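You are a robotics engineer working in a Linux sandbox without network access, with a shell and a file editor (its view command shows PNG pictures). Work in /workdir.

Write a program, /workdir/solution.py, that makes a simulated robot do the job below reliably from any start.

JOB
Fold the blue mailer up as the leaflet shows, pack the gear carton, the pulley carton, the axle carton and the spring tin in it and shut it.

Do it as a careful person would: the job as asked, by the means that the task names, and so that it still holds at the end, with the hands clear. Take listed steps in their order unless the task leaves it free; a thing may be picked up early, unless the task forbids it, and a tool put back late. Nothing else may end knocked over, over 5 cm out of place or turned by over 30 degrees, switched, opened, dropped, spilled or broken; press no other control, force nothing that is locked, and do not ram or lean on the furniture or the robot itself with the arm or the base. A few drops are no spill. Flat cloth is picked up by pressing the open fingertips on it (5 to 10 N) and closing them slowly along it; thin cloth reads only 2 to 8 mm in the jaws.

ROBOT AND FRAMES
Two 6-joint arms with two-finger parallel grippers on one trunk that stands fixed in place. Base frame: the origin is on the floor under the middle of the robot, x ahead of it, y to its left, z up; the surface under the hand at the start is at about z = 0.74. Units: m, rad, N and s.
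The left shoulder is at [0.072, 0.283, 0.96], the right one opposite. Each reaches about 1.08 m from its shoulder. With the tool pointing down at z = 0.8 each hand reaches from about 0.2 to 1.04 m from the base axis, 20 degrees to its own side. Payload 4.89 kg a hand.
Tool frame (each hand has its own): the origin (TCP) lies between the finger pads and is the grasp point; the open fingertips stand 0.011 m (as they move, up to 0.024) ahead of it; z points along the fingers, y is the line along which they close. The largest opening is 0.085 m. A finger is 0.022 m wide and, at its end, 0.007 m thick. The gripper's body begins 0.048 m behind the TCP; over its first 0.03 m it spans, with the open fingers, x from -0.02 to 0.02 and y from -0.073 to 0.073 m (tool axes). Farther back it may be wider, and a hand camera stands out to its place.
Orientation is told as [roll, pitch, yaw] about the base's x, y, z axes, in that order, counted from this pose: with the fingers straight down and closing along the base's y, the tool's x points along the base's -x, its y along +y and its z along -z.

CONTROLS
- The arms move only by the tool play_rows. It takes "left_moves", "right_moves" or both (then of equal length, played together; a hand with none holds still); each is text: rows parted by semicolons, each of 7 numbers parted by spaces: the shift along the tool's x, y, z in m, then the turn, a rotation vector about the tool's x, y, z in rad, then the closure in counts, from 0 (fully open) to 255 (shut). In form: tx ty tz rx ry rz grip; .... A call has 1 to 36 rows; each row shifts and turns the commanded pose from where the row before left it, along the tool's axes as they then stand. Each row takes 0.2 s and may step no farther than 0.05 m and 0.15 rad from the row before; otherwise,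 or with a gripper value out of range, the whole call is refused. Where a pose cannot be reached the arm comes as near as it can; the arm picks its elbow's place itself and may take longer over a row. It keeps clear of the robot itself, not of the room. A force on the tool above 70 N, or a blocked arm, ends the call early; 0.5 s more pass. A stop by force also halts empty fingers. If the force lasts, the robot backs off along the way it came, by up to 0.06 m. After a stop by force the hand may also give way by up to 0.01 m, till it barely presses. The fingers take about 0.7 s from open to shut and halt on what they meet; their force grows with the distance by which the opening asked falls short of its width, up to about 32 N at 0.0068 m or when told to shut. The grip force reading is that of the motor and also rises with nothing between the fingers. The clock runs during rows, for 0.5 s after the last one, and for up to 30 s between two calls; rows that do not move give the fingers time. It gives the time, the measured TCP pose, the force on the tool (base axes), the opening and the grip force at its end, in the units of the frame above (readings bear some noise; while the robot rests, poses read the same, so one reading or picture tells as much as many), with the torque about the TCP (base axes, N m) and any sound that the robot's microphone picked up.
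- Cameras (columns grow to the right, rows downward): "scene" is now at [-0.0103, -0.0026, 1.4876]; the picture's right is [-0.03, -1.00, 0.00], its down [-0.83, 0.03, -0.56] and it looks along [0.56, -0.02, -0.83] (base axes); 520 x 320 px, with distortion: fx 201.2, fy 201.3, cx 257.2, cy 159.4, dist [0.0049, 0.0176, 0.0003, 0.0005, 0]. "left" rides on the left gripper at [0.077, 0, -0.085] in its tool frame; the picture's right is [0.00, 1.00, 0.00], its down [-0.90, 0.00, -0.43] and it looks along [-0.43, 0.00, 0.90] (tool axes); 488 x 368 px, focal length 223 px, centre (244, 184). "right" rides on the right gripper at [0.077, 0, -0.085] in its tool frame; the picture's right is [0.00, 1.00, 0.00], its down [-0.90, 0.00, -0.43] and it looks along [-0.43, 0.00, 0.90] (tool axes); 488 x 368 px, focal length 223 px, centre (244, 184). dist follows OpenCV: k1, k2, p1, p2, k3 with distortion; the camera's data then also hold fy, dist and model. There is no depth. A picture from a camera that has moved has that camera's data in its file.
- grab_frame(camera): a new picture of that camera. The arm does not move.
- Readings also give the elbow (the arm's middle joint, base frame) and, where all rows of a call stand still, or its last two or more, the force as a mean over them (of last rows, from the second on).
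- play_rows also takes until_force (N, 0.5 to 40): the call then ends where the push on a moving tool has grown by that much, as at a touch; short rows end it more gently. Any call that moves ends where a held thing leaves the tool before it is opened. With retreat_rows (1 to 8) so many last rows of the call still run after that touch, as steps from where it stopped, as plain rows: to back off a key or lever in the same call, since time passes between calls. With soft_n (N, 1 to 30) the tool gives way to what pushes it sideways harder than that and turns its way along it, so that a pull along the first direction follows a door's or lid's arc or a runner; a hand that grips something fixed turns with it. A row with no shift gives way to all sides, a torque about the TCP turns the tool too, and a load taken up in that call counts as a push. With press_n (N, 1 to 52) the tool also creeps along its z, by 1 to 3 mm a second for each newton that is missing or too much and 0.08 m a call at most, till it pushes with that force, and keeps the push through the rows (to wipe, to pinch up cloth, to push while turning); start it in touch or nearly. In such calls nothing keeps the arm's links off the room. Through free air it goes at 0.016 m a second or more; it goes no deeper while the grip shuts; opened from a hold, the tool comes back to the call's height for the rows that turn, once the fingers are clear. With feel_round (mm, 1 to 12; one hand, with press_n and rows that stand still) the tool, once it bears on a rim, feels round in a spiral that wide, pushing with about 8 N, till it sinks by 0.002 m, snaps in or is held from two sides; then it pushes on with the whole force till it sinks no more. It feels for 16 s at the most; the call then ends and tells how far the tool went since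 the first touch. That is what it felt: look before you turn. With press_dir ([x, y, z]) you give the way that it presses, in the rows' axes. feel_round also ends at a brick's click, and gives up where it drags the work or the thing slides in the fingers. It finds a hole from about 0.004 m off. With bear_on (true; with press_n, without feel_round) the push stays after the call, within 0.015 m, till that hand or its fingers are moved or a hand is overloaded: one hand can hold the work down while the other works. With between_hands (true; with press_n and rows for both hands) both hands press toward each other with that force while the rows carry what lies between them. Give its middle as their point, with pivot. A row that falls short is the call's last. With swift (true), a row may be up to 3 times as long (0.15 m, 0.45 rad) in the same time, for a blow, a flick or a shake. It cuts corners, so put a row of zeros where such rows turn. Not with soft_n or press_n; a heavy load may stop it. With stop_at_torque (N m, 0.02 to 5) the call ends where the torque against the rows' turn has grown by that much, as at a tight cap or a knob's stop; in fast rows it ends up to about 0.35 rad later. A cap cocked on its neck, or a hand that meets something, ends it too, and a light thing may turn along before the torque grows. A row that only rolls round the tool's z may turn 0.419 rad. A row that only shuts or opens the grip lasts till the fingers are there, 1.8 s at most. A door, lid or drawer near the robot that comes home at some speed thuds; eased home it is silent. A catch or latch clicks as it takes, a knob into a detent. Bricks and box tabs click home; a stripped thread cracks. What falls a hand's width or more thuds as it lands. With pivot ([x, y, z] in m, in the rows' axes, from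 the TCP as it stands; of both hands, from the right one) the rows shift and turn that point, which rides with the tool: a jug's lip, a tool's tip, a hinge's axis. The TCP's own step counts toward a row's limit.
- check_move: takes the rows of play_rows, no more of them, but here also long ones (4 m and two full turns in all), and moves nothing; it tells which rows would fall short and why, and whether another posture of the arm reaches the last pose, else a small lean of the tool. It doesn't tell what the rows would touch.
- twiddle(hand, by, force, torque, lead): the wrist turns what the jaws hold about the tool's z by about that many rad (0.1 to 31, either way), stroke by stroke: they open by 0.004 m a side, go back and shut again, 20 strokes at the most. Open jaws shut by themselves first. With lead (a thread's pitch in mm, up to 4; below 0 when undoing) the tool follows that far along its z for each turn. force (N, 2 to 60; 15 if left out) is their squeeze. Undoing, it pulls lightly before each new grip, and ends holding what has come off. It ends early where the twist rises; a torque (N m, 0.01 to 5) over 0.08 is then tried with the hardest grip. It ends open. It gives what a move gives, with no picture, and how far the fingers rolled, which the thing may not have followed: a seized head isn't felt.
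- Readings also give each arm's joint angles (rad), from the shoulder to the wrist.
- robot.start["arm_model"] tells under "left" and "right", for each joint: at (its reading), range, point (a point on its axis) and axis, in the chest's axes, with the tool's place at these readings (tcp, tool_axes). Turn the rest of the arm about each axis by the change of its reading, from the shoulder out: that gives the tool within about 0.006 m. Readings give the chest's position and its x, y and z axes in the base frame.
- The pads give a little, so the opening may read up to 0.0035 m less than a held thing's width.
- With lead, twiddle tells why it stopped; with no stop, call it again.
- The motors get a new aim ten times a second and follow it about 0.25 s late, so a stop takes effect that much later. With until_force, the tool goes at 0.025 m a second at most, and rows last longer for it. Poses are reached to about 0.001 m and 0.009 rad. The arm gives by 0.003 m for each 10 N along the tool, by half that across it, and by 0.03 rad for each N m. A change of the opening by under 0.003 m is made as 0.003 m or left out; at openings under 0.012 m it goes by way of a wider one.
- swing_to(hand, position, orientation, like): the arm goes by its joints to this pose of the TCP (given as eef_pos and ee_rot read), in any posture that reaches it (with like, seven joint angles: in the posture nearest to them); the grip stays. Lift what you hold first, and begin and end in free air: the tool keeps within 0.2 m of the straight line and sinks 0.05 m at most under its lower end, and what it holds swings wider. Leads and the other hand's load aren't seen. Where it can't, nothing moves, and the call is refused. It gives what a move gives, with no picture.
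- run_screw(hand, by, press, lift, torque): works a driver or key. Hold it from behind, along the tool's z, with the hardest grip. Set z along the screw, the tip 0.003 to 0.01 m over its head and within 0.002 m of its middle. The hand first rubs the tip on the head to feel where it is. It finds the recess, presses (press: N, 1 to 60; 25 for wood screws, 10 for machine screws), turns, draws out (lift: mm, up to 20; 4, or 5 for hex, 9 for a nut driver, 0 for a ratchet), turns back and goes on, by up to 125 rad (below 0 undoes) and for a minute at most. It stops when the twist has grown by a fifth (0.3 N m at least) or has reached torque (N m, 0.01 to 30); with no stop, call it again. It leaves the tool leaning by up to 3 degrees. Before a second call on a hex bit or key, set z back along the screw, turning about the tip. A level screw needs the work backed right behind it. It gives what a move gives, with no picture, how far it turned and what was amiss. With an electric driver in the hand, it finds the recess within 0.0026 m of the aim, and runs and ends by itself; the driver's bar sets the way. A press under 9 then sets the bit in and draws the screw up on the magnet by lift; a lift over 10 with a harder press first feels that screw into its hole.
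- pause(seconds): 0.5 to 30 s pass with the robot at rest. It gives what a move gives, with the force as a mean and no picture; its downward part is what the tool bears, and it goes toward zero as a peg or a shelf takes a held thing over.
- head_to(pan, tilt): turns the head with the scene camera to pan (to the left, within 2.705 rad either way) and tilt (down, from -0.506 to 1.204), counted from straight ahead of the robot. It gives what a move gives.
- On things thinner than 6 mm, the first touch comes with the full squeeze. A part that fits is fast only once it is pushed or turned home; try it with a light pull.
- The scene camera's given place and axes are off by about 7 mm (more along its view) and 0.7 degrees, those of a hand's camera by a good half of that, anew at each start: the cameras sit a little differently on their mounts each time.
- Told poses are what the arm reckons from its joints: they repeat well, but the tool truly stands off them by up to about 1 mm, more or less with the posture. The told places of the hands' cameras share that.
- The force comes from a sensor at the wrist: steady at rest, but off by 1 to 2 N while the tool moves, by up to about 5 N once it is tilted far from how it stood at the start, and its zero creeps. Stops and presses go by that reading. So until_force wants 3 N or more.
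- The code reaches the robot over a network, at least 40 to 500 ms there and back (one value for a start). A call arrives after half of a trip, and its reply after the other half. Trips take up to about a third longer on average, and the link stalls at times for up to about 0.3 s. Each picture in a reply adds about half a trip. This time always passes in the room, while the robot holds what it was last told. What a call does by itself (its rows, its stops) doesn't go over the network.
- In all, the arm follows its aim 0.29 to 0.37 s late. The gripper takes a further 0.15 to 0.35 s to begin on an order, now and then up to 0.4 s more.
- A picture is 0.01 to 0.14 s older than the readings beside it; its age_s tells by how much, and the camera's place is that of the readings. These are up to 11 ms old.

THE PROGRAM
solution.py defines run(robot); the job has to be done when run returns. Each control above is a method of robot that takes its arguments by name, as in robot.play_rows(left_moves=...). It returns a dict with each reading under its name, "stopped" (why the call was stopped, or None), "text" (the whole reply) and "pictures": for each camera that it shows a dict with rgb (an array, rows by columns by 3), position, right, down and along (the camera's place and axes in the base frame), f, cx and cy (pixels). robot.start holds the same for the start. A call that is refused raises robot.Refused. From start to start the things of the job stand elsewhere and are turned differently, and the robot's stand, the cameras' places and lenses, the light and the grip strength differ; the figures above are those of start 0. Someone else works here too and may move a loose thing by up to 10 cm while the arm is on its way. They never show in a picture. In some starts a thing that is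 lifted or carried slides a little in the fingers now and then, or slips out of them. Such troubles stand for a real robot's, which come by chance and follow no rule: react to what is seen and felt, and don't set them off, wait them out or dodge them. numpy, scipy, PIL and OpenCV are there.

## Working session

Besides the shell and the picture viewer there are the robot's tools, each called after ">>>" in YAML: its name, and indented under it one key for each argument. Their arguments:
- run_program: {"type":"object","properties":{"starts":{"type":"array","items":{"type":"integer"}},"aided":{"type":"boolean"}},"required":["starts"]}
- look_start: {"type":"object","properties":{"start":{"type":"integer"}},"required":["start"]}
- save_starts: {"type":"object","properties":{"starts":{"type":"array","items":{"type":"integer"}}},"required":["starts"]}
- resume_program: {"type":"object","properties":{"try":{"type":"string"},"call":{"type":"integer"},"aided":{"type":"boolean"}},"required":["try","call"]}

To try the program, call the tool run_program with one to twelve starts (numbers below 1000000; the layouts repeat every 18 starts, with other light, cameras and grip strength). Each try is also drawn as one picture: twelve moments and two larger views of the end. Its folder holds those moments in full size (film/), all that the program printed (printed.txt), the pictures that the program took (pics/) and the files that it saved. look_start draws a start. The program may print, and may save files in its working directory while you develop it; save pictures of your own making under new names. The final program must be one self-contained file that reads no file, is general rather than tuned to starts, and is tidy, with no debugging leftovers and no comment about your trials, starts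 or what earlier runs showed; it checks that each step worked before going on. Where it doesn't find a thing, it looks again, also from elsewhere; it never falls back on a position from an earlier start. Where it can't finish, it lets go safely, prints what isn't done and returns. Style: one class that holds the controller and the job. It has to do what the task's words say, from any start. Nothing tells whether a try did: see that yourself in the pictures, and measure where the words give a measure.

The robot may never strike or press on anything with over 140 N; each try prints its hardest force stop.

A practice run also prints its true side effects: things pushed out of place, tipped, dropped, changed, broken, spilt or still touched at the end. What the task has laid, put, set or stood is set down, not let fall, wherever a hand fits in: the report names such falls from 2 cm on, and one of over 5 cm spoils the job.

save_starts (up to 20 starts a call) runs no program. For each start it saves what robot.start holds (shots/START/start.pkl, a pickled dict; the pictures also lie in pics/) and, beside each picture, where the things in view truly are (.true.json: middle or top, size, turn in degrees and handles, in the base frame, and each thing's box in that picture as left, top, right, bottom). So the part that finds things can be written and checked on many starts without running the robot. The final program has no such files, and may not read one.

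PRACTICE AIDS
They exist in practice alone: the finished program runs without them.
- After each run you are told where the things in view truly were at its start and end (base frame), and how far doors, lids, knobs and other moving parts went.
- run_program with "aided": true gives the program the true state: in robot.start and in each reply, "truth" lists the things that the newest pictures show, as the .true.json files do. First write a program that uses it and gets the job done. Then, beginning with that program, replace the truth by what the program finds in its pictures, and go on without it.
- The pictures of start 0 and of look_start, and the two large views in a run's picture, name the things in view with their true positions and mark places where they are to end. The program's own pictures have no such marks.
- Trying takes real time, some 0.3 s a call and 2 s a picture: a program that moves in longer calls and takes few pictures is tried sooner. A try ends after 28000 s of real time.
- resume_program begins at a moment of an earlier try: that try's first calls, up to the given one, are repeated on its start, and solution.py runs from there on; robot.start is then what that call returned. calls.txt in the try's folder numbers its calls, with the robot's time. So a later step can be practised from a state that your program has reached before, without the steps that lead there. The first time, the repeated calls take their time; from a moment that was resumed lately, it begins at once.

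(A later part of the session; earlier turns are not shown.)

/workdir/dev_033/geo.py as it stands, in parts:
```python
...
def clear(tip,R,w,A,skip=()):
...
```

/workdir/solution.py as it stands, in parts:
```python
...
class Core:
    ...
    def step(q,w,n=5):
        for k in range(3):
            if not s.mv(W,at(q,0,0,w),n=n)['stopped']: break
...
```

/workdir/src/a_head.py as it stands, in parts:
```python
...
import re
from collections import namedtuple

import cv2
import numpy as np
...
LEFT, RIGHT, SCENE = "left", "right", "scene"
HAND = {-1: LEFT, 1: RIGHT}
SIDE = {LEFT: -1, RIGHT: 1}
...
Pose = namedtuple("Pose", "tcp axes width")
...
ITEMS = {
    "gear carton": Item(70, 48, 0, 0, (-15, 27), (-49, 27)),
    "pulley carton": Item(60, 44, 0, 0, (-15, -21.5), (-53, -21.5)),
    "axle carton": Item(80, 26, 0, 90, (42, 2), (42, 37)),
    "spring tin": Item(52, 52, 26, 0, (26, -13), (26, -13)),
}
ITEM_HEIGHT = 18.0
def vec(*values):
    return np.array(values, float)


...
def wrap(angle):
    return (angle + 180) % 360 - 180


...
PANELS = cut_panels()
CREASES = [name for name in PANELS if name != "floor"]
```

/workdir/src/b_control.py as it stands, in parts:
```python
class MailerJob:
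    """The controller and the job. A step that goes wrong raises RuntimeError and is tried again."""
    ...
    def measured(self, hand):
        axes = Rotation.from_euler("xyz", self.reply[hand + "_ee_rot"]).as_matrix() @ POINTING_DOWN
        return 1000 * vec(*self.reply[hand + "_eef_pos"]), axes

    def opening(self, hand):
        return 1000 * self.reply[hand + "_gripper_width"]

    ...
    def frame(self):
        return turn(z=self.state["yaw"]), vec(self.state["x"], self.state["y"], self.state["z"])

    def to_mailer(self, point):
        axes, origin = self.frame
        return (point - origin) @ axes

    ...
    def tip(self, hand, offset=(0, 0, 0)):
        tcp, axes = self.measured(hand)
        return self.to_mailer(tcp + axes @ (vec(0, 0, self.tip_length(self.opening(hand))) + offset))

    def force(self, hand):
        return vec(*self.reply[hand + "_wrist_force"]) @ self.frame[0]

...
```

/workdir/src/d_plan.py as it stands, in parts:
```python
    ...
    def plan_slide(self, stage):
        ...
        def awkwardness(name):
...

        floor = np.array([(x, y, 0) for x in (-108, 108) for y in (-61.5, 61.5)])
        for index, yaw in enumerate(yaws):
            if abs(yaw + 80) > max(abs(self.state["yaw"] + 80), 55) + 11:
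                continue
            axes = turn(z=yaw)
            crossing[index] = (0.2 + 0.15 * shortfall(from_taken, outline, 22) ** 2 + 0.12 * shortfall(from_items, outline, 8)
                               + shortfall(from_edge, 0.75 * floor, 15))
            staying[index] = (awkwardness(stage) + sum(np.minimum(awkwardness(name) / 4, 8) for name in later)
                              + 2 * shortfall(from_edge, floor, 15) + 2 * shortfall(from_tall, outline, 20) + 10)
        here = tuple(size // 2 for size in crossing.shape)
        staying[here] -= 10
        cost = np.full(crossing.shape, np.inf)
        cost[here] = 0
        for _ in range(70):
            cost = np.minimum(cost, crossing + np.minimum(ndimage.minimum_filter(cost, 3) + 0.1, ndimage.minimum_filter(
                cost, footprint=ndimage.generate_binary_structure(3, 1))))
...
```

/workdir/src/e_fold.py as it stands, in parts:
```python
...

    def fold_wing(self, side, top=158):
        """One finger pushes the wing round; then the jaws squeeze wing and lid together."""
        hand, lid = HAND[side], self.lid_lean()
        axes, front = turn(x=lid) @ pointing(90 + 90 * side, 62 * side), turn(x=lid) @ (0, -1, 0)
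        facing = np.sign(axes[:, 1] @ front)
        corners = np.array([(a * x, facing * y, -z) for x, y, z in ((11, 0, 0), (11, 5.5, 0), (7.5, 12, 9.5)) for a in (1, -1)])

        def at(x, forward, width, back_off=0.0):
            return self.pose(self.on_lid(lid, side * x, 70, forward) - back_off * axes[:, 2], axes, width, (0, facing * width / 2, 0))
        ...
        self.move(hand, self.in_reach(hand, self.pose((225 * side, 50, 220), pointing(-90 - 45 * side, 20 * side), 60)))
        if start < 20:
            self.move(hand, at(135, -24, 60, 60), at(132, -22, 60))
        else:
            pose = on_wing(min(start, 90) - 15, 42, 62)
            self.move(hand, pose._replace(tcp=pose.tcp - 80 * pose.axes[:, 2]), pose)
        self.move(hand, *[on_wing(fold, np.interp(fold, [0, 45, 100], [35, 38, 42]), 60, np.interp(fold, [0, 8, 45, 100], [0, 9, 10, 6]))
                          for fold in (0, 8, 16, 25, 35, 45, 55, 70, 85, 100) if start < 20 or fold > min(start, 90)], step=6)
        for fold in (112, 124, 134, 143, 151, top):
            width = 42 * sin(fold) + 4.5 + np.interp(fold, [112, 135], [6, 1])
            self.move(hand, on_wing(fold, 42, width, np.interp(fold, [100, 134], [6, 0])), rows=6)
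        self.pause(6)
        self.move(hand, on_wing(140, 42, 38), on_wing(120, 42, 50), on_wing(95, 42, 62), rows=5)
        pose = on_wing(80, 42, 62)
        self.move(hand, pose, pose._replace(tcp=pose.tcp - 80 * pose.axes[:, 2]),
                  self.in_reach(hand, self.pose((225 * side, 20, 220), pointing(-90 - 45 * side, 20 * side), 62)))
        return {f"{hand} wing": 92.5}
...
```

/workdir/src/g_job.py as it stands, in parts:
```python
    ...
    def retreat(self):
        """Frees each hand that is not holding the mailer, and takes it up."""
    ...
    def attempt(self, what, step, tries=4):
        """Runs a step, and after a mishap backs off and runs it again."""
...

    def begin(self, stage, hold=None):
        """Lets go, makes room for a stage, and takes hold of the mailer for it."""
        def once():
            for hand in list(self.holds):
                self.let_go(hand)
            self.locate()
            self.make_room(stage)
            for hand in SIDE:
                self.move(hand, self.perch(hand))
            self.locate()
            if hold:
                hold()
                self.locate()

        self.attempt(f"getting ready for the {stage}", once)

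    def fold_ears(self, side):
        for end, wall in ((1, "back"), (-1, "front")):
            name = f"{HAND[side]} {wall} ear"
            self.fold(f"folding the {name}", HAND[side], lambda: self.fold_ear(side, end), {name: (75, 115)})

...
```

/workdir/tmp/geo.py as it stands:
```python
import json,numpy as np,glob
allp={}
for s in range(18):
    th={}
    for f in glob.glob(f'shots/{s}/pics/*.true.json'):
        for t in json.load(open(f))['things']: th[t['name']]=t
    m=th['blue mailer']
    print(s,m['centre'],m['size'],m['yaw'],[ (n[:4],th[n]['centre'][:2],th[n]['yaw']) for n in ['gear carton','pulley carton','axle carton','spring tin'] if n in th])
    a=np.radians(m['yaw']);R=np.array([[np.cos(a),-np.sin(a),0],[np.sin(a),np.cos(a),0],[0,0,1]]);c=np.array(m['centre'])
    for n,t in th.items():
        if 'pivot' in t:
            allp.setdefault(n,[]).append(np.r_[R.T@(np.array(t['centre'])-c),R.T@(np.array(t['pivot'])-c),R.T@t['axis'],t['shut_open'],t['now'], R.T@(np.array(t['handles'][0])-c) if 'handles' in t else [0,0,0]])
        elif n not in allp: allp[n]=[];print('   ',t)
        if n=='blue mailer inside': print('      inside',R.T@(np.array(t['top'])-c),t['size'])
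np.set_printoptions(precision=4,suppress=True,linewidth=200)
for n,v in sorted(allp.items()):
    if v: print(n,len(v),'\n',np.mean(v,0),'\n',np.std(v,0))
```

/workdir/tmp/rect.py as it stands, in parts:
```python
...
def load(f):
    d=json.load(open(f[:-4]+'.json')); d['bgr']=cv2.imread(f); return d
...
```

```bash
cd /workdir; df -h . | tail -1; du -sh runs; python3 - <<'E'
import re
s=open('src/g_job.py').read()
i=s.index('    def fold_ears(self, side):')
s=s[:i]+'''    def steps(self):
        """The job, as (what, method, its arguments after `what`)."""
        def ears(side):
            return [(f"folding the {HAND[side]} {wall} ear", self.fold, HAND[side], partial(self.fold_ear, side, end),
                     {f"{HAND[side]} {wall} ear": (75, 115)}) for end, wall in ((1, "back"), (-1, "front"))]

        def wall(side):
            return (f"rolling the {HAND[side]} wall", self.fold, HAND[side], partial(self.roll_side, side),
                    {f"{HAND[side]} outer wall": (84, 96)})

        def wing(side):
            return (f"folding the {HAND[side]} wing", self.fold, HAND[side], partial(self.fold_wing, side), {f"{HAND[side]} wing": (85, 110)})

        return [
            ("finding the blank", self.attempt, self.survey, 2),
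            ("holding the blank", self.begin, "walls", self.hold_panel),
            ("lifting the back wall", self.fold, RIGHT, self.lift_back, {"back": (50, 110)}),
            ("raising the front wall", self.fold, RIGHT, self.raise_front, {"front": (80, 105)}),
            ("squaring the back wall", self.fold, RIGHT, self.press_back, {"back": (82, 105)}),
            ("straightening the lid", self.fold, RIGHT, self.straighten_lid, {"lid": (-15, 6)}),
            ("holding for the right ears", self.begin, "right ears", partial(self.hold_wall, -1, 18)),
            *ears(1),
            ("holding for the left side", self.begin, "left side", partial(self.hold_wall, 1, 18)),
            *ears(-1), wall(-1),
            ("holding for the right side", self.begin, "right side", partial(self.hold_wall, -1, 30)),
            wall(1), wing(1),
            ("holding for the lid's flaps", self.begin, "lid flaps", partial(self.hold_wall, 1, 30, 32, 15)),
            wing(-1),
            ("creasing the tuck flap", self.fold, LEFT, self.crease_tuck, {"tuck": (35, 90)}),
            ("making room for packing", self.begin, "shutting"),
            *[(f"packing the {name}", self.attempt, partial(self.pack, name), 6) for name in ITEMS],
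            ("holding for shutting", self.begin, "shutting", self.hold_rim),
            ("shutting the lid", self.fold, LEFT, self.shut_lid, {"lid": (85, 100)}),
        ]

    def run(self):
        left = self.steps()
        try:
            while left:
                what, method, *arguments = left[0]
                method(what, *arguments)
                left.pop(0)
        except RuntimeError as mishap:
            print(f"Giving up: {mishap}")
        try:
            self.holds.clear()
            self.retreat()
        except RuntimeError as mishap:
            print(f"Backing off: {mishap}")
        print("Not done: " + ", ".join(step[0] for step in left) if left else "The mailer is folded, packed and shut.")


def run(robot):
    MailerJob(robot).run()
'''
s=s.replace('def begin(self, stage, hold=None):','def begin(self, what, stage, hold=None):').replace('self.attempt(f"getting ready for the {stage}", once)','self.attempt(what, once)')
open('src/g_job.py','w').write(s)
s=open('src/a_head.py').read()
s=s.replace('from collections import namedtuple\n','from collections import namedtuple\nfrom functools import partial\n').replace('CREASES = [name for name in PANELS if name != "floor"]\n\n','CREASES = [name for name in PANELS if name != "floor"]\n\n\n')
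open('src/a_head.py','w').write(s)
s=open('src/d_plan.py').read()
s=s.replace('sum(np.minimum(awkwardness(name) / 4, 8) for name in later)','sum(np.minimum(awkwardness(name) / 2, 7) for name in later)')
open('src/d_plan.py','w').write(s)
s=open('src/e_fold.py').read()
s=s.replace('def fold_wing(self, side, top=158):','def fold_wing(self, side):').replace('151, top):','151, 158):')
open('src/e_fold.py','w').write(s)
E
cat > dev/harness.py <<'E'


# ======================================================================== dev harness
import pickle, time, os, sys, glob, traceback, builtins, resource
cv2.setNumThreads(1)
TRUE={'front':'front wall','back':'back wall','lid':'lid','tuck':'tuck flap'}
for h_ in SIDE: TRUE.update({f'{h_} front ear':f'{h_} front ear',f'{h_} back ear':f'{h_} back ear',f'{h_} outer wall':f'{h_} outer wall',f'{h_} rim':f'{h_} wall top',f'{h_} inner wall':f'{h_} inner wall',f'{h_} wing':f'{h_} lid wing'})
SHORT={k:(''.join(w[0] for w in k.split()) if ' ' in k else k) for k in TRUE}
LOG=open('log.txt','w')
def log(*a): builtins.print(*a,file=LOG,flush=True)
def print(*a): builtins.print(*a); log('PRINT',*a)
def fm(v,k=0): return ' '.join('%.*f'%(k,x) for x in v)
class Dev(MailerJob):
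    OVERRIDE=True; RESUME=None; STOP=None
    def __init__(s,robot):
        s.n=0; s.truth={}; s.fresh={}; s.pics=0; s.recs=[]; s.what=''; s.t0=time.time()
        super().__init__(robot); s.take(robot.start); s.first=robot.start
    def take(s,r):
        for x in r.get('truth') or []: s.truth[x['name']]=x; s.fresh[x['name']]=s.n
    def note(s,r):
        s.n+=1; s.take(r)
        for l in r['text'].split('\n'):
            if l.startswith('heard') or 'reach' in l or 'would' in l: log('   !',l[:170])
        return super().note(r)
    def play(s,hand,path,**o):
        st=super().play(hand,path,**o); p,_=s.measured(hand); ot=HAND[-SIDE[hand]]
        fr=[f.name for f in traceback.extract_stack()[:-1] if f.name not in('move','play','shift','<lambda>','once')][-1]
        log('#%d'%s.n,fr,hand[0].upper(),fm(s.tip(hand),1),'e',fm((p-s.goal[hand].tcp)@s.frame[0],1),'F',fm(s.force(hand)),'w%.0f'%s.opening(hand),'o',fm(s.force(ot)),'' if 'as much as was asked' in st else st[:110])
        return st
    def true_state(s,age=3):
        t={}
        for k,v in TRUE.items():
            x=s.truth.get('blue mailer '+v)
            if x and s.n-s.fresh['blue mailer '+v]<=age: t[k]=x['now']
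        m=s.truth.get('blue mailer')
        if m and s.n-s.fresh['blue mailer']<=age: t.update(x=1000*m['centre'][0],y=1000*m['centre'][1],yaw=s.state['yaw']+wrap(m['yaw']-s.state['yaw']))
        return t
    def look(s,*cams):
        out=[]
        for c in cams:
            v=super().look(c)[0]; v['n']=s.n; v['reply']={k:x for k,x in s.reply.items() if k not in('pictures','truth','text')}; out.append(v)
        return out
    def slim(s,v): return {**{k:x for k,x in v.items() if k not in('rgb','warmth','clear')},'png':cv2.imencode('.png',np.uint8(v['rgb']))[1],'clear':cv2.imencode('.png',np.uint8(v['clear']*255))[1]}
    def track(s,views,*a):
        before=dict(s.state); t0=time.process_time(); super().track(views,*a); t=s.true_state()
        pickle.dump({'views':[s.slim(v) for v in views],'before':before,'args':a,'after':dict(s.state),'true':t,'what':s.what},open('trk%04d.pkl'%s.n,'wb'))
        err={k:s.state[k]-t[k] for k in t}
        bad={k:e for k,e in err.items() if abs(e)>(3 if k in('x','y') else 2 if k=='yaw' else 12 if 'rim' in k or 'inner' in k else 5)}
        log('TRK #%d'%s.n,'%.1fs'%(time.process_time()-t0),'sh%.2f'%getattr(s,'share',0),'@',fm([s.state[k] for k in('x','y','yaw')]),'err',fm([err.get(k,99) for k in('x','y','yaw')],1),
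            ' '.join('%s=%.0f'%(SHORT[k],t.get(k,s.state[k]))+('(%+.0f)'%err[k] if abs(err.get(k,0))>1.5 else '' if k in t else '?') for k in CREASES if abs(t.get(k,0))>2.5 or abs(s.state[k])>2.5),'BAD '+','.join(SHORT.get(k,k) for k in bad) if bad else '')
        if s.OVERRIDE: s.state.update({k:t[k] for k in bad})
    def item_err(s,name,place):
        x=s.truth.get(name)
        if not x or s.n-s.fresh[name]>3: return None
        return vec(place[0]-1000*x['centre'][0],place[1]-1000*x['centre'][1],0 if 'tin' in name else wrap(2*(place[2]-x['yaw']))/2)
    def spot_item(s,name,views,centre,half,height=ITEM_HEIGHT):
        p=super().spot_item(name,views,centre,half,height); e=None if p is None else s.item_err(name,p); x=s.truth.get(name)
        if half<500: pickle.dump({'views':[s.slim(v) for v in views],'state':dict(s.state),'args':(name,centre,half,height),'true':x,'items':dict(s.items)},open('itm%04d_%s.pkl'%(s.n,name[0]),'wb'))
        log('ITEM #%d'%s.n,name,'NONE' if p is None else fm(s.to_mailer(vec(*p[:2],0))[:2])+' %.0f'%(p[2]-s.state['yaw']),'' if e is None else 'err '+fm(e,1)+(' BAD' if abs(e).max()>5 else ''),'' if not x else 'tilt%d z%.0f'%(x['tilt'],1000*x['centre'][2]))
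        return p
    def calibrate(s,views,h):
        super().calibrate(views,h); t=s.true_state(99); m=s.truth.get('blue mailer')
        log('CAL',fm([s.state[k] for k in('x','y','yaw','z')],1),'true',fm([t.get(k,0) for k in('x','y','yaw')]),m and m['foot_top_z'])
        if h<1: pickle.dump([s.slim(v) for v in views],open('survey.pkl','wb'))
    def plan_slide(s,stage):
        t0=time.process_time(); w=super().plan_slide(stage); log('PLAN',stage,len(w)-1,fm(w[0]),'->',fm(w[-1]),'%.1fs'%(time.process_time()-t0)); return w
    def steps(s):
        def wrapd(i,m):
            def f(what,*a):
                s.what=what; log('=== %d %s  call %d sim %.0f real %.0f cpu %.0f mem %d'%(i,what,s.n,s.reply['time'],time.time()-s.t0,time.process_time(),resource.getrusage(0).ru_maxrss//1024))
                pickle.dump({k:getattr(s,k) for k in('state','table','items','table_colour','holds','n')}|{'goal':{h:tuple(g) for h,g in s.goal.items()},'i':i,'time':s.reply['time'],'start':{k:s.robot.start[k] for k in('chest position','arm_model')} if not s.RESUME else s.old},open('ck%02d.pkl'%i,'wb'))
                if s.STOP is not None and i>=s.STOP: raise RuntimeError('dev stop')
                return m(what,*a)
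            return f
        L=[(w,wrapd(i,m),*a) for i,(w,m,*a) in enumerate(super().steps())]
        if s.RESUME:
            c=pickle.load(open(s.RESUME,'rb')); s.old=c['start']; s.robot.start.update(c['start'])
            for k in('state','table','items','table_colour','holds','n'): setattr(s,k,c[k])
            s.goal={h:Pose(*g) for h,g in c['goal'].items()}; L=L[c['i']:]
        return L
def run(robot):
    J=Dev(robot)
    try: J.run()
    except Exception: log('CRASH',traceback.format_exc()); raise
    J.look(SCENE,LEFT,RIGHT); log('END sim %.0f'%J.reply['time'],{SHORT.get(k,k):round(v) for k,v in J.true_state().items()},{k[0]:fm(J.to_mailer(1000*vec(*J.truth[k]['centre']))) for k in ITEMS if k in J.truth})
E
cat > mk.sh <<'E'
# mk.sh [dev settings...]: final build with no args = "final"
cd /workdir; cat src/a_head.py src/b_control.py src/c_vision.py src/d_plan.py src/e_fold.py src/f_pack.py src/g_job.py > solution.py
if [ "$1" != final ]; then cat dev/harness.py >> solution.py; for a in "$@"; do echo "Dev.$a" >> solution.py; done; fi
python3 -m py_compile solution.py && echo built
E
sh mk.sh; python3 -m pyflakes solution.py 2>&1 | head
(for i in $(seq 1 12); do sleep 30; ps aux --sort=-rss | head -8 | cut -c1-170; free -m | head -2; done > tmp/ps.txt 2>&1 &)
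```

```text
/dev/vda        252G  1.9G   80G   3% /
408M	runs
built
python3.13: No module named pyflakes
```

>>> run_program:
  starts: [28,20,25,18]
  aided: true

```text
start 28: the program crashed; ended at 10 s after 4 calls; force stops 0; side effects: none; picture: runs/035_start28/film.png
truly, at the start (base frame, m): blue mailer middle [0.585, -0.127, 0.741], turned -53.0 degrees; gear carton middle [0.314, -0.01, 0.749], turned 73.0 degrees; blue mailer inside top [0.589, -0.124, 0.743], turned -53.0 degrees; pulley carton middle [0.357, 0.105, 0.749], turned -82.0 degrees; axle carton middle [0.559, 0.129, 0.748], turned -146.0 degrees; spring tin middle [0.44, 0.225, 0.749], turned -146.0 degrees; blue mailer right front ear middle [0.593, -0.288, 0.741], turned to -0.0 degrees (shut 90.0, open 0.0); blue mailer front wall middle [0.512, -0.183, 0.741], turned to 0.0 degrees (shut 90.0, open 0.0); blue mailer right outer wall middle [0.671, -0.238, 0.741], turned to 0.0 degrees (shut 90.0, open 0.0); blue mailer right wall top middle [0.692, -0.266, 0.741], turned to 0.0 degrees (shut 90.0, open 0.0); blue mailer right inner wall middle [0.713, -0.293, 0.741], turned to 0.0 degrees (shut 90.0, open 0.0); blue mailer right back ear middle [0.739, -0.176, 0.741], turned to 0.0 degrees (shut 90.0, open 0.0); blue mailer left front ear middle [0.432, -0.077, 0.741], turned to -0.0 degrees (shut 90.0, open 0.0); blue mailer back wall middle [0.659, -0.07, 0.741], turned to -0.0 degrees (shut 90.0, open 0.0); blue mailer left outer wall middle [0.5, -0.016, 0.741], turned to 0.0 degrees (shut 90.0, open 0.0); leaflet middle [0.887, 0.172, 0.873], turned -45.0 degrees
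truly, at the end (base frame, m): blue mailer middle [0.585, -0.127, 0.741], turned -53.0 degrees; gear carton middle [0.314, -0.01, 0.749], turned 73.0 degrees; blue mailer inside top [0.589, -0.124, 0.743], turned -53.0 degrees; pulley carton middle [0.357, 0.105, 0.749], turned -82.0 degrees; axle carton middle [0.559, 0.129, 0.748], turned -146.0 degrees; spring tin middle [0.44, 0.225, 0.749], turned -146.0 degrees; leaflet middle [0.887, 0.172, 0.873], turned -45.0 degrees; blue mailer right front ear middle [0.593, -0.288, 0.741], turned to -0.0 degrees (shut 90.0, open 0.0); blue mailer left lid wing middle [0.66, 0.081, 0.741], turned to 0.0 degrees (shut 90.0, open 0.0); red magnet middle [0.784, -0.438, 0.759], turned -45.0 degrees; door lever middle [0.573, 0.66, 1.021], turned to -0.0 degrees (shut 0.0, open 40.0); blue mailer right inner wall middle [0.713, -0.293, 0.741], turned to 0.0 degrees (shut 90.0, open 0.0); blue mailer right wall top middle [0.692, -0.266, 0.741], turned to 0.0 degrees (shut 90.0, open 0.0); blue mailer right outer wall middle [0.671, -0.238, 0.741], turned to 0.0 degrees (shut 90.0, open 0.0); blue mailer left back ear middle [0.578, 0.034, 0.741], turned to 0.0 degrees (shut 90.0, open 0.0); blue mailer front wall middle [0.512, -0.183, 0.741], turned to 0.0 degrees (shut 90.0, open 0.0)
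truly, parts that move: blue mailer right front ear turns from 90 (shut) to 0 (open) degrees: -0 at the start, -0 to -0 on the way, -0 at the end; blue mailer front wall turns from 90 (shut) to 0 (open) degrees: 0 at the start, 0 to 0 on the way, 0 at the end; blue mailer right outer wall turns from 90 (shut) to 0 (open) degrees: 0 at the start, 0 to 0 on the way, 0 at the end; blue mailer right wall top turns from 90 (shut) to 0 (open) degrees: 0 at the start, 0 to 0 on the way, 0 at the end; blue mailer right inner wall turns from 90 (shut) to 0 (open) degrees: 0 at the start, 0 to 0 on the way, 0 at the end; blue mailer right back ear turns from 90 (shut) to 0 (open) degrees: 0 at the start, 0 to 0 on the way, 0 at the end; blue mailer left front ear turns from 90 (shut) to 0 (open) degrees: -0 at the start, -0 to -0 on the way, -0 at the end; blue mailer back wall turns from 90 (shut) to 0 (open) degrees: -0 at the start, -0 to -0 on the way, -0 at the end
Traceback (most recent call last):
  File "solution.py", line 1504, in run
    try: J.run()
         ~~~~~^^
  File "solution.py", line 1408, in run
    method(what, *arguments)
    ~~~~~~^^^^^^^^^^^^^^^^^^
  File "solution.py", line 1494, in f
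    return m(what,*a)
  File "solution.py", line 1324, in attempt
    return step()
  File "solution.py", line 564, in survey
    views = self.look(SCENE, LEFT, RIGHT)
  File "solution.py", line 1462, in look
    v=super().look(c)[0]; v['n']=s.n; v['reply']={k:x for k,x in s.reply.items() if k not in('pictures','truth','text')}; out.append(v)
      ~~~~~~~~~~~~^^^
  File "solution.py", line 372, in look
    return [self.view_of(camera, self.note(self.robot.grab_frame(camera=camera))["pictures"][camera]) for camera in cameras]
            ~~~~~~~~~~~~^^^^^^^^^^^^^^^^^^^^^^^^^^^^^^^^^^^^^^^^^^^^^^^^^^^^^^^^^^^^^^^^^^^^^^^^^^^^^
  File "solution.py", line 364, in view_of
    balls = self.own_body()
  File "solution.py", line 341, in own_body
    (tcp, axes), width = self.measured(hand), self.opening(hand)
                         ~~~~~~~~~~~~~^^^^^^
  File "solution.py", line 123, in measured
    axes = Rotation.from_euler("xyz", self.reply[hand + "_ee_rot"]).as_matrix() @ POINTING_DOWN
                                      ~~~~~~~~~~^^^^^^^^^^^^^^^^^^
KeyError: 'left_ee_rot'

start 20: the program crashed; ended at 9 s after 4 calls; force stops 0; side effects: none; picture: runs/035_start20/film.png
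truly, at the start (base frame, m): blue mailer middle [0.393, -0.17, 0.741], turned -87.0 degrees; gear carton middle [0.542, 0.069, 0.749], turned 152.0 degrees; blue mailer inside top [0.397, -0.17, 0.743], turned -87.0 degrees; pulley carton middle [0.713, 0.126, 0.749], turned -66.0 degrees; axle carton middle [0.697, 0.02, 0.748], turned 145.0 degrees; spring tin middle [0.618, 0.179, 0.749], turned -125.0 degrees; blue mailer right lid wing middle [0.584, -0.281, 0.741], turned to 0.0 degrees (shut 90.0, open 0.0); blue mailer tuck flap middle [0.665, -0.156, 0.741], turned to -0.0 degrees (shut 90.0, open 0.0); blue mailer lid middle [0.577, -0.16, 0.741], turned to -0.0 degrees (shut 90.0, open 0.0); blue mailer right back ear middle [0.491, -0.298, 0.741], turned to 0.0 degrees (shut 90.0, open 0.0); leaflet middle [0.899, -0.155, 0.873], turned -90.0 degrees; blue mailer back wall middle [0.486, -0.165, 0.741], turned to -0.0 degrees (shut 90.0, open 0.0); blue mailer left lid wing middle [0.571, -0.04, 0.741], turned to 0.0 degrees (shut 90.0, open 0.0); blue mailer left inner wall middle [0.381, 0.038, 0.741], turned to 0.0 degrees (shut 90.0, open 0.0); blue mailer right outer wall middle [0.4, -0.31, 0.741], turned to 0.0 degrees (shut 90.0, open 0.0); blue mailer right wall top middle [0.402, -0.345, 0.741], turned to 0.0 degrees (shut 90.0, open 0.0)
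truly, at the end (base frame, m): blue mailer middle [0.393, -0.17, 0.741], turned -87.0 degrees; gear carton middle [0.542, 0.069, 0.749], turned 152.0 degrees; blue mailer inside top [0.397, -0.17, 0.743], turned -87.0 degrees; pulley carton middle [0.713, 0.126, 0.749], turned -66.0 degrees; axle carton middle [0.697, 0.02, 0.748], turned 145.0 degrees; spring tin middle [0.618, 0.179, 0.749], turned -125.0 degrees; red magnet middle [0.395, -0.514, 0.759], turned -90.0 degrees; blue magnet middle [0.395, -0.589, 0.759], turned -90.0 degrees; blue mailer right inner wall middle [0.404, -0.379, 0.741], turned to 0.0 degrees (shut 90.0, open 0.0); steel yoke ring middle [0.5, -0.525, 0.756], turned 90.0 degrees; blue mailer right wall top middle [0.402, -0.345, 0.741], turned to 0.0 degrees (shut 90.0, open 0.0); blue mailer right front ear middle [0.308, -0.308, 0.741], turned to -0.0 degrees (shut 90.0, open 0.0); blue mailer left lid wing middle [0.571, -0.04, 0.741], turned to 0.0 degrees (shut 90.0, open 0.0); blue mailer right outer wall middle [0.4, -0.31, 0.741], turned to 0.0 degrees (shut 90.0, open 0.0); blue mailer left inner wall middle [0.381, 0.038, 0.741], turned to 0.0 degrees (shut 90.0, open 0.0); blue mailer left back ear middle [0.477, -0.033, 0.741], turned to 0.0 degrees (shut 90.0, open 0.0)
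truly, parts that move: blue mailer right lid wing turns from 90 (shut) to 0 (open) degrees: 0 at the start, 0 to 0 on the way, 0 at the end; blue mailer tuck flap turns from 90 (shut) to 0 (open) degrees: -0 at the start, -0 to -0 on the way, -0 at the end; blue mailer lid turns from 90 (shut) to 0 (open) degrees: -0 at the start, -0 to -0 on the way, -0 at the end; blue mailer right back ear turns from 90 (shut) to 0 (open) degrees: 0 at the start, 0 to 0 on the way, 0 at the end; blue mailer back wall turns from 90 (shut) to 0 (open) degrees: -0 at the start, -0 to -0 on the way, -0 at the end; blue mailer left lid wing turns from 90 (shut) to 0 (open) degrees: 0 at the start, 0 to 0 on the way, 0 at the end; blue mailer left inner wall turns from 90 (shut) to 0 (open) degrees: 0 at the start, 0 to 0 on the way, 0 at the end; blue mailer right outer wall turns from 90 (shut) to 0 (open) degrees: 0 at the start, 0 to 0 on the way, 0 at the end
Traceback (most recent call last):
  File "solution.py", line 1504, in run
    try: J.run()
         ~~~~~^^
  File "solution.py", line 1408, in run
    method(what, *arguments)
    ~~~~~~^^^^^^^^^^^^^^^^^^
  File "solution.py", line 1494, in f
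    return m(what,*a)
  File "solution.py", line 1324, in attempt
    return step()
  File "solution.py", line 564, in survey
    views = self.look(SCENE, LEFT, RIGHT)
  File "solution.py", line 1462, in look
    v=super().look(c)[0]; v['n']=s.n; v['reply']={k:x for k,x in s.reply.items() if k not in('pictures','truth','text')}; out.append(v)
      ~~~~~~~~~~~~^^^
  File "solution.py", line 372, in look
    return [self.view_of(camera, self.note(self.robot.grab_frame(camera=camera))["pictures"][camera]) for camera in cameras]
            ~~~~~~~~~~~~^^^^^^^^^^^^^^^^^^^^^^^^^^^^^^^^^^^^^^^^^^^^^^^^^^^^^^^^^^^^^^^^^^^^^^^^^^^^^
  File "solution.py", line 364, in view_of
    balls = self.own_body()
  File "solution.py", line 341, in own_body
    (tcp, axes), width = self.measured(hand), self.opening(hand)
                         ~~~~~~~~~~~~~^^^^^^
  File "solution.py", line 123, in measured
    axes = Rotation.from_euler("xyz", self.reply[hand + "_ee_rot"]).as_matrix() @ POINTING_DOWN
                                      ~~~~~~~~~~^^^^^^^^^^^^^^^^^^
KeyError: 'left_ee_rot'

start 25: the program crashed; ended at 10 s after 4 calls; force stops 0; side effects: none; picture: runs/035_start25/film.png
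truly, at the start (base frame, m): blue mailer middle [0.441, -0.196, 0.741], turned -86.0 degrees; gear carton middle [0.318, 0.055, 0.749], turned -71.0 degrees; blue mailer inside top [0.444, -0.196, 0.743], turned -86.0 degrees; pulley carton middle [0.58, 0.05, 0.749], turned -77.0 degrees; axle carton middle [0.583, 0.147, 0.748], turned 13.0 degrees; spring tin middle [0.661, 0.052, 0.749], turned -34.0 degrees; blue mailer right back ear middle [0.541, -0.322, 0.741], turned to 0.0 degrees (shut 90.0, open 0.0); blue mailer right lid wing middle [0.634, -0.303, 0.741], turned to 0.0 degrees (shut 90.0, open 0.0); blue mailer back wall middle [0.533, -0.19, 0.741], turned to -0.0 degrees (shut 90.0, open 0.0); blue mailer right outer wall middle [0.45, -0.336, 0.741], turned to 0.0 degrees (shut 90.0, open 0.0); blue mailer lid middle [0.625, -0.183, 0.741], turned to -0.0 degrees (shut 90.0, open 0.0); blue mailer right wall top middle [0.453, -0.371, 0.741], turned to 0.0 degrees (shut 90.0, open 0.0); blue mailer right inner wall middle [0.455, -0.405, 0.741], turned to 0.0 degrees (shut 90.0, open 0.0); blue mailer right front ear middle [0.358, -0.335, 0.741], turned to -0.0 degrees (shut 90.0, open 0.0); blue mailer tuck flap middle [0.712, -0.177, 0.741], turned to -0.0 degrees (shut 90.0, open 0.0); blue mailer front wall middle [0.348, -0.203, 0.741], turned to 0.0 degrees (shut 90.0, open 0.0)
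truly, at the end (base frame, m): blue mailer middle [0.441, -0.196, 0.741], turned -86.0 degrees; gear carton middle [0.318, 0.055, 0.749], turned -71.0 degrees; blue mailer inside top [0.444, -0.196, 0.743], turned -86.0 degrees; pulley carton middle [0.58, 0.05, 0.749], turned -77.0 degrees; axle carton middle [0.583, 0.147, 0.748], turned 13.0 degrees; spring tin middle [0.661, 0.052, 0.749], turned -34.0 degrees; red magnet middle [0.345, -0.564, 0.759], turned -90.0 degrees; blue magnet middle [0.345, -0.639, 0.759], turned -90.0 degrees; steel yoke ring middle [0.45, -0.575, 0.756], turned 90.0 degrees; blue mailer right inner wall middle [0.455, -0.405, 0.741], turned to 0.0 degrees (shut 90.0, open 0.0); blue mailer right front ear middle [0.358, -0.335, 0.741], turned to -0.0 degrees (shut 90.0, open 0.0); blue mailer right wall top middle [0.453, -0.371, 0.741], turned to 0.0 degrees (shut 90.0, open 0.0); blue mailer right outer wall middle [0.45, -0.336, 0.741], turned to 0.0 degrees (shut 90.0, open 0.0); blue mailer left inner wall middle [0.426, 0.012, 0.741], turned to 0.0 degrees (shut 90.0, open 0.0); motor foot middle [0.45, -0.74, 0.786], turned -90.0 degrees; blue mailer left lid wing middle [0.617, -0.063, 0.741], turned to 0.0 degrees (shut 90.0, open 0.0)
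truly, parts that move: blue mailer right back ear turns from 90 (shut) to 0 (open) degrees: 0 at the start, 0 to 0 on the way, 0 at the end; blue mailer right lid wing turns from 90 (shut) to 0 (open) degrees: 0 at the start, 0 to 0 on the way, 0 at the end; blue mailer back wall turns from 90 (shut) to 0 (open) degrees: -0 at the start, -0 to -0 on the way, -0 at the end; blue mailer right outer wall turns from 90 (shut) to 0 (open) degrees: 0 at the start, 0 to 0 on the way, 0 at the end; blue mailer lid turns from 90 (shut) to 0 (open) degrees: -0 at the start, -0 to -0 on the way, -0 at the end; blue mailer right wall top turns from 90 (shut) to 0 (open) degrees: 0 at the start, 0 to 0 on the way, 0 at the end; blue mailer right inner wall turns from 90 (shut) to 0 (open) degrees: 0 at the start, 0 to 0 on the way, 0 at the end; blue mailer right front ear turns from 90 (shut) to 0 (open) degrees: -0 at the start, -0 to -0 on the way, -0 at the end
Traceback (most recent call last):
  File "solution.py", line 1504, in run
    try: J.run()
         ~~~~~^^
  File "solution.py", line 1408, in run
    method(what, *arguments)
    ~~~~~~^^^^^^^^^^^^^^^^^^
  File "solution.py", line 1494, in f
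    return m(what,*a)
  File "solution.py", line 1324, in attempt
    return step()
  File "solution.py", line 564, in survey
    views = self.look(SCENE, LEFT, RIGHT)
  File "solution.py", line 1462, in look
    v=super().look(c)[0]; v['n']=s.n; v['reply']={k:x for k,x in s.reply.items() if k not in('pictures','truth','text')}; out.append(v)
      ~~~~~~~~~~~~^^^
  File "solution.py", line 372, in look
    return [self.view_of(camera, self.note(self.robot.grab_frame(camera=camera))["pictures"][camera]) for camera in cameras]
            ~~~~~~~~~~~~^^^^^^^^^^^^^^^^^^^^^^^^^^^^^^^^^^^^^^^^^^^^^^^^^^^^^^^^^^^^^^^^^^^^^^^^^^^^^
  File "solution.py", line 364, in view_of
    balls = self.own_body()
  File "solution.py", line 341, in own_body
    (tcp, axes), width = self.measured(hand), self.opening(hand)
                         ~~~~~~~~~~~~~^^^^^^
  File "solution.py", line 123, in measured
    axes = Rotation.from_euler("xyz", self.reply[hand + "_ee_rot"]).as_matrix() @ POINTING_DOWN
                                      ~~~~~~~~~~^^^^^^^^^^^^^^^^^^
KeyError: 'left_ee_rot'

start 18: the program crashed; ended at 9 s after 4 calls; force stops 0; side effects: none; picture: runs/035_start18/film.png
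truly, at the start (base frame, m): blue mailer middle [0.59, -0.084, 0.741], turned -81.0 degrees; gear carton middle [0.363, 0.074, 0.749], turned 155.0 degrees; blue mailer inside top [0.594, -0.083, 0.743], turned -81.0 degrees; pulley carton middle [0.485, 0.201, 0.749], turned -52.0 degrees; axle carton middle [0.432, 0.139, 0.748], turned -80.0 degrees; spring tin middle [0.498, 0.297, 0.749], turned -98.0 degrees; blue mailer right back ear middle [0.702, -0.199, 0.741], turned to 0.0 degrees (shut 90.0, open 0.0); blue mailer right wall top middle [0.619, -0.256, 0.741], turned to 0.0 degrees (shut 90.0, open 0.0); blue mailer right inner wall middle [0.625, -0.29, 0.741], turned to 0.0 degrees (shut 90.0, open 0.0); blue mailer right outer wall middle [0.613, -0.222, 0.741], turned to 0.0 degrees (shut 90.0, open 0.0); red magnet middle [0.784, -0.367, 0.759], turned -45.0 degrees; blue mailer right lid wing middle [0.793, -0.172, 0.741], turned to 0.0 degrees (shut 90.0, open 0.0); steel yoke ring middle [0.866, -0.301, 0.756], turned 135.0 degrees; leaflet middle [0.847, 0.252, 0.873], turned -39.0 degrees; blue mailer right front ear middle [0.521, -0.229, 0.741], turned to -0.0 degrees (shut 90.0, open 0.0); blue mailer back wall middle [0.682, -0.068, 0.741], turned to -0.0 degrees (shut 90.0, open 0.0)
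truly, at the end (base frame, m): blue mailer middle [0.59, -0.084, 0.741], turned -81.0 degrees; gear carton middle [0.363, 0.074, 0.749], turned 155.0 degrees; blue mailer inside top [0.594, -0.083, 0.743], turned -81.0 degrees; pulley carton middle [0.485, 0.201, 0.749], turned -52.0 degrees; axle carton middle [0.432, 0.139, 0.748], turned -80.0 degrees; spring tin middle [0.498, 0.297, 0.749], turned -98.0 degrees; leaflet middle [0.847, 0.252, 0.873], turned -39.0 degrees; blue mailer right inner wall middle [0.625, -0.29, 0.741], turned to 0.0 degrees (shut 90.0, open 0.0); blue mailer right wall top middle [0.619, -0.256, 0.741], turned to 0.0 degrees (shut 90.0, open 0.0); red magnet middle [0.784, -0.367, 0.759], turned -45.0 degrees; blue mailer left inner wall middle [0.556, 0.123, 0.741], turned to 0.0 degrees (shut 90.0, open 0.0); blue mailer right front ear middle [0.521, -0.229, 0.741], turned to -0.0 degrees (shut 90.0, open 0.0); blue mailer right outer wall middle [0.613, -0.222, 0.741], turned to 0.0 degrees (shut 90.0, open 0.0); blue magnet middle [0.837, -0.42, 0.759], turned -45.0 degrees; blue mailer left wall top middle [0.562, 0.089, 0.741], turned to 0.0 degrees (shut 90.0, open 0.0); blue mailer left back ear middle [0.659, 0.062, 0.741], turned to 0.0 degrees (shut 90.0, open 0.0)
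truly, parts that move: blue mailer right back ear turns from 90 (shut) to 0 (open) degrees: 0 at the start, 0 to 0 on the way, 0 at the end; blue mailer right wall top turns from 90 (shut) to 0 (open) degrees: 0 at the start, 0 to 0 on the way, 0 at the end; blue mailer right inner wall turns from 90 (shut) to 0 (open) degrees: 0 at the start, 0 to 0 on the way, 0 at the end; blue mailer right outer wall turns from 90 (shut) to 0 (open) degrees: 0 at the start, 0 to 0 on the way, 0 at the end; blue mailer right lid wing turns from 90 (shut) to 0 (open) degrees: 0 at the start, 0 to 0 on the way, 0 at the end; blue mailer right front ear turns from 90 (shut) to 0 (open) degrees: -0 at the start, -0 to -0 on the way, -0 at the end; blue mailer back wall turns from 90 (shut) to 0 (open) degrees: -0 at the start, -0 to -0 on the way, -0 at the end; blue mailer left inner wall turns from 90 (shut) to 0 (open) degrees: 0 at the start, 0 to 0 on the way, 0 at the end
Traceback (most recent call last):
  File "solution.py", line 1504, in run
    try: J.run()
         ~~~~~^^
  File "solution.py", line 1408, in run
    method(what, *arguments)
    ~~~~~~^^^^^^^^^^^^^^^^^^
  File "solution.py", line 1494, in f
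    return m(what,*a)
  File "solution.py", line 1324, in attempt
    return step()
  File "solution.py", line 564, in survey
    views = self.look(SCENE, LEFT, RIGHT)
  File "solution.py", line 1462, in look
    v=super().look(c)[0]; v['n']=s.n; v['reply']={k:x for k,x in s.reply.items() if k not in('pictures','truth','text')}; out.append(v)
      ~~~~~~~~~~~~^^^
  File "solution.py", line 372, in look
    return [self.view_of(camera, self.note(self.robot.grab_frame(camera=camera))["pictures"][camera]) for camera in cameras]
            ~~~~~~~~~~~~^^^^^^^^^^^^^^^^^^^^^^^^^^^^^^^^^^^^^^^^^^^^^^^^^^^^^^^^^^^^^^^^^^^^^^^^^^^^^
  File "solution.py", line 364, in view_of
    balls = self.own_body()
  File "solution.py", line 341, in own_body
    (tcp, axes), width = self.measured(hand), self.opening(hand)
                         ~~~~~~~~~~~~~^^^^^^
  File "solution.py", line 123, in measured
    axes = Rotation.from_euler("xyz", self.reply[hand + "_ee_rot"]).as_matrix() @ POINTING_DOWN
                                      ~~~~~~~~~~^^^^^^^^^^^^^^^^^^
KeyError: 'left_ee_rot'
```

```bash
cd /workdir; head -30 tmp/ps.txt; cat dev/geo.py; sed -n 1,200p runs/035_start28/log.txt | head
```

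```text
USER       PID %CPU %MEM    VSZ   RSS TTY      STAT START   TIME COMMAND
root         1  0.2  0.3  65436 13484 ?        S<Ll 15:41   0:41 /process_api --firecracker-init --addr 0.0.0.0:2024 --max-ws-buffer-size 32768 --block-local-connections 
agent      445  0.0  0.1   6252  5300 ?        Ss   15:41   0:00 bash /dev/fd/3
agent     5511  0.0  0.1   7112  4236 ?        R    20:04   0:00 ps aux --sort=-rss
agent     5513  0.0  0.0   7696  3352 ?        S    20:04   0:00 cut -c1-170
agent     5512  0.0  0.0   7696  3180 ?        S    20:04   0:00 head -8
agent     5498  0.0  0.0   5992  2900 ?        S    20:04   0:00 bash /dev/fd/3
               total        used        free      shared  buff/cache   available
Mem:            3984         225        3852          13          62        3759
USER       PID %CPU %MEM    VSZ   RSS TTY      STAT START   TIME COMMAND
root         1  0.2  0.3  65436 13484 ?        S<Ll 15:41   0:41 /process_api --firecracker-init --addr 0.0.0.0:2024 --max-ws-buffer-size 32768 --block-local-connections 
agent      445  0.0  0.1   6252  5300 ?        Ss   15:41   0:00 bash /dev/fd/3
agent     5517  0.0  0.1   7112  4212 ?        R    20:05   0:00 ps aux --sort=-rss
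agent     5519  0.0  0.0   7696  3264 ?        S    20:05   0:00 cut -c1-170
agent     5518  0.0  0.0   7696  3224 ?        S    20:05   0:00 head -8
agent     5498  0.0  0.0   5992  2900 ?        S    20:04   0:00 bash /dev/fd/3
               total        used        free      shared  buff/cache   available
Mem:            3984         225        3854          13          58        3759
USER       PID %CPU %MEM    VSZ   RSS TTY      STAT START   TIME COMMAND
root         1  0.2  0.3  68140 15792 ?        S<Ll 15:41   0:41 /process_api --firecracker-init --addr 0.0.0.0:2024 --max-ws-buffer-size 32768 --block-local-connections 
agent      445  0.0  0.1   6252  5300 ?        Ss   15:41   0:00 bash /dev/fd/3
               total        used        free      shared  buff/cache   available
Mem:            3984         410        3511          13         283        3574
import numpy as np
from scipy.spatial.transform import Rotation as Rot
def panels():
    P={'b':(None,None,None,[(-108,-61.5),(108,-61.5),(108,61.5),(-108,61.5)])}
    for sy,n in ((-1,'f'),(1,'b')):
        P[n+'w']=('b',(0,61.5*sy),(sy,0),[(-105,61.5*sy),(105,61.5*sy),(105,124.5*sy),(-105,124.5*sy)])
        for sx,m in ((-1,'l'),(1,'r')):
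            P[m+n+'e']=(n+'w',(105*sx,0),(0,-sx),[(sx*x,sy*y) for x,y in ((105,65),(160,65),(160,107),(137,120),(105,122))])
    P['l']=('bw',(0,124.5),(1,0),[(-97,124.5),(97,124.5),(97,244.2),(-97,244.2)])
    P['ltfF']=('l',(0,244.2),(1,0),[(-92,244.2),(92,244.2),(92,285),(77,300.5),(-77,300.5),(-92,285)])
    for sx,m in ((-1,'l'),(1,'r')):
        q=lambda a,b,h,k:[(sx*a,-h),(sx*b,-k),(sx*b,k),(sx*a,h)]
        P[m+'ow']=('b',(108*sx,0),(0,-sx),q(108,171.3,62.5,62.5))
        P[m+'wt']=(m+'ow',(171.3*sx,0),(0,-sx),q(171.3,178.2,60,60))
        P[m+'iw']=(m+'wt',(178.2*sx,0),(0,-sx),q(178.2,239,58,55))
        P[m+'lw']=('l',(97*sx,0),(0,-sx),[(sx*x,y) for x,y in ((97,126),(150,177),(150,217),(97,236))])
    return P
PAN=panels()
def frames(A):
    T={}
    for k,(par,pt,ax,_) in PAN.items():
        if par is None: T[k]=(np.eye(3),np.zeros(3)); continue
        R=Rot.from_rotvec(np.array([*ax,0])*np.radians(A.get(k,0))).as_matrix(); c=np.array([*pt,1.5]); Q,t=T[par]
        T[k]=(Q@R,t+Q@(c-R@c))
    return T
def hull(w):
    """points (tool axes, mm, origin between the tips), with part labels"""
    k=w/85.; pts=[]
    us=[0,10,11,20,30,37,44,51,60,70,80,88,100,112]
    for u in us:
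        o=np.interp(u,[0,10,11,37,51,88,112],[5.5+w/2,5.5+w/2,11.5+w/2,12+43*k,31+43*k**.7,62+7*k,42]); i=w/2 if u<=37 else np.interp(u,[37,51,70],[w/2,w/2,0])
        hx=11 if u<=37 else 19.5
        for y in np.linspace(i,o,max(2,int((o-i)/6))):
            for x in (-hx,0,hx):
                for s in (-1,1): pts.append((x,s*y,-u,0 if u<=10 else 1 if u<=37 else 2))
    for u in range(92,260,12):
        r=37.5 if u<170 else 42
        for a in np.arange(0,6.28,0.3): pts.append((r*np.cos(a),r*np.sin(a),-u,3))
    e=np.interp(w,[0,18,31,45,58,72,85.3],[24.5,24.6,23.8,22.2,19.9,16,11.2])
    for u in (80,100,120):
        for x in (40,60,77,95):
            for y in (-25,0,25): pts.append((x,y,-u-e,4))
    return np.array(pts)
PART=['tip','finger','knuckle','body','camera']
def clear(tip,R,w,A,skip=()):
    H=hull(w); W=tip+H[:,:3]@R.T; T=frames(A); best={}
    for k,(Q,t) in T.items():
        if k in skip: continue
        L=(W-t)@Q; poly=np.array(PAN[k][3],float); e=np.roll(poly,-1,0)-poly
        n=np.stack([e[:,1],-e[:,0]],1); n/=np.linalg.norm(n,axis=1)[:,None]
        if (n[0]@(poly.mean(0)-poly[0]))>0: n=-n
        d=np.max(((L[:,None,:2]-poly)*n).sum(-1),1); dist=np.hypot(np.maximum(d,0),np.maximum(abs(L[:,2]-1.5)-1.5,0))
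        thru=(d<0)
        for p in range(5):
            m=H[:,3]==p; v=dist[m].min(); z=L[m&thru,2]
            if len(z) and z.min()<0 and z.max()>3 and p: v=-min(-z.min(),z.max()-3)
            if p not in best or v<best[p][0]: best[p]=(v,k)
    return ' '.join('%s %.0f(%s)'%(PART[p],*best[p]) for p in best if best[p][0]<25)+' z%.0f'%W[H[:,3]>0,2].min()
def dist(tip,R,w,A,parts=(1,2,3,4),skip=()):
    H=hull(w); H=H[np.isin(H[:,3],parts)]; W=tip+H[:,:3]@R.T; out=99
    for k,(Q,t) in frames(A).items():
        if k in skip: continue
        L=(W-t)@Q; poly=np.array(PAN[k][3],float); e=np.roll(poly,-1,0)-poly
        n=np.stack([e[:,1],-e[:,0]],1); n/=np.linalg.norm(n,axis=1)[:,None]
        if (n[0]@(poly.mean(0)-poly[0]))>0: n=-n
        d=np.max(((L[:,None,:2]-poly)*n).sum(-1),1); out=min(out,np.hypot(np.maximum(d,0),np.maximum(abs(L[:,2]-1.5)-1.5,0)).min())
    return out
def apart(a,b):
    from scipy.spatial import cKDTree
    W=[t+hull(w)[:,:3]@R.T for t,R,w in (a,b)]
    return cKDTree(W[0]).query(W[1])[0].min()
=== 0 finding the blank  call 0 sim 0 real 0 cpu 0 mem 85
#2 park L -283.4 297.6 300.2 e 0.0 -0.5 0.2 F -0 -1 -0 w0 o 0 -0 0 
#3 park R 224.7 -235.1 300.0 e 0.2 -0.8 0.0 F -1 0 0 w0 o 0 -0 -0 
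CRASH Traceback (most recent call last):
  File "solution.py", line 1504, in run
    try: J.run()
         ~~~~~^^
  File "solution.py", line 1408, in run
    method(what, *arguments)
    ~~~~~~^^^^^^^^^^^^^^^^^^
```

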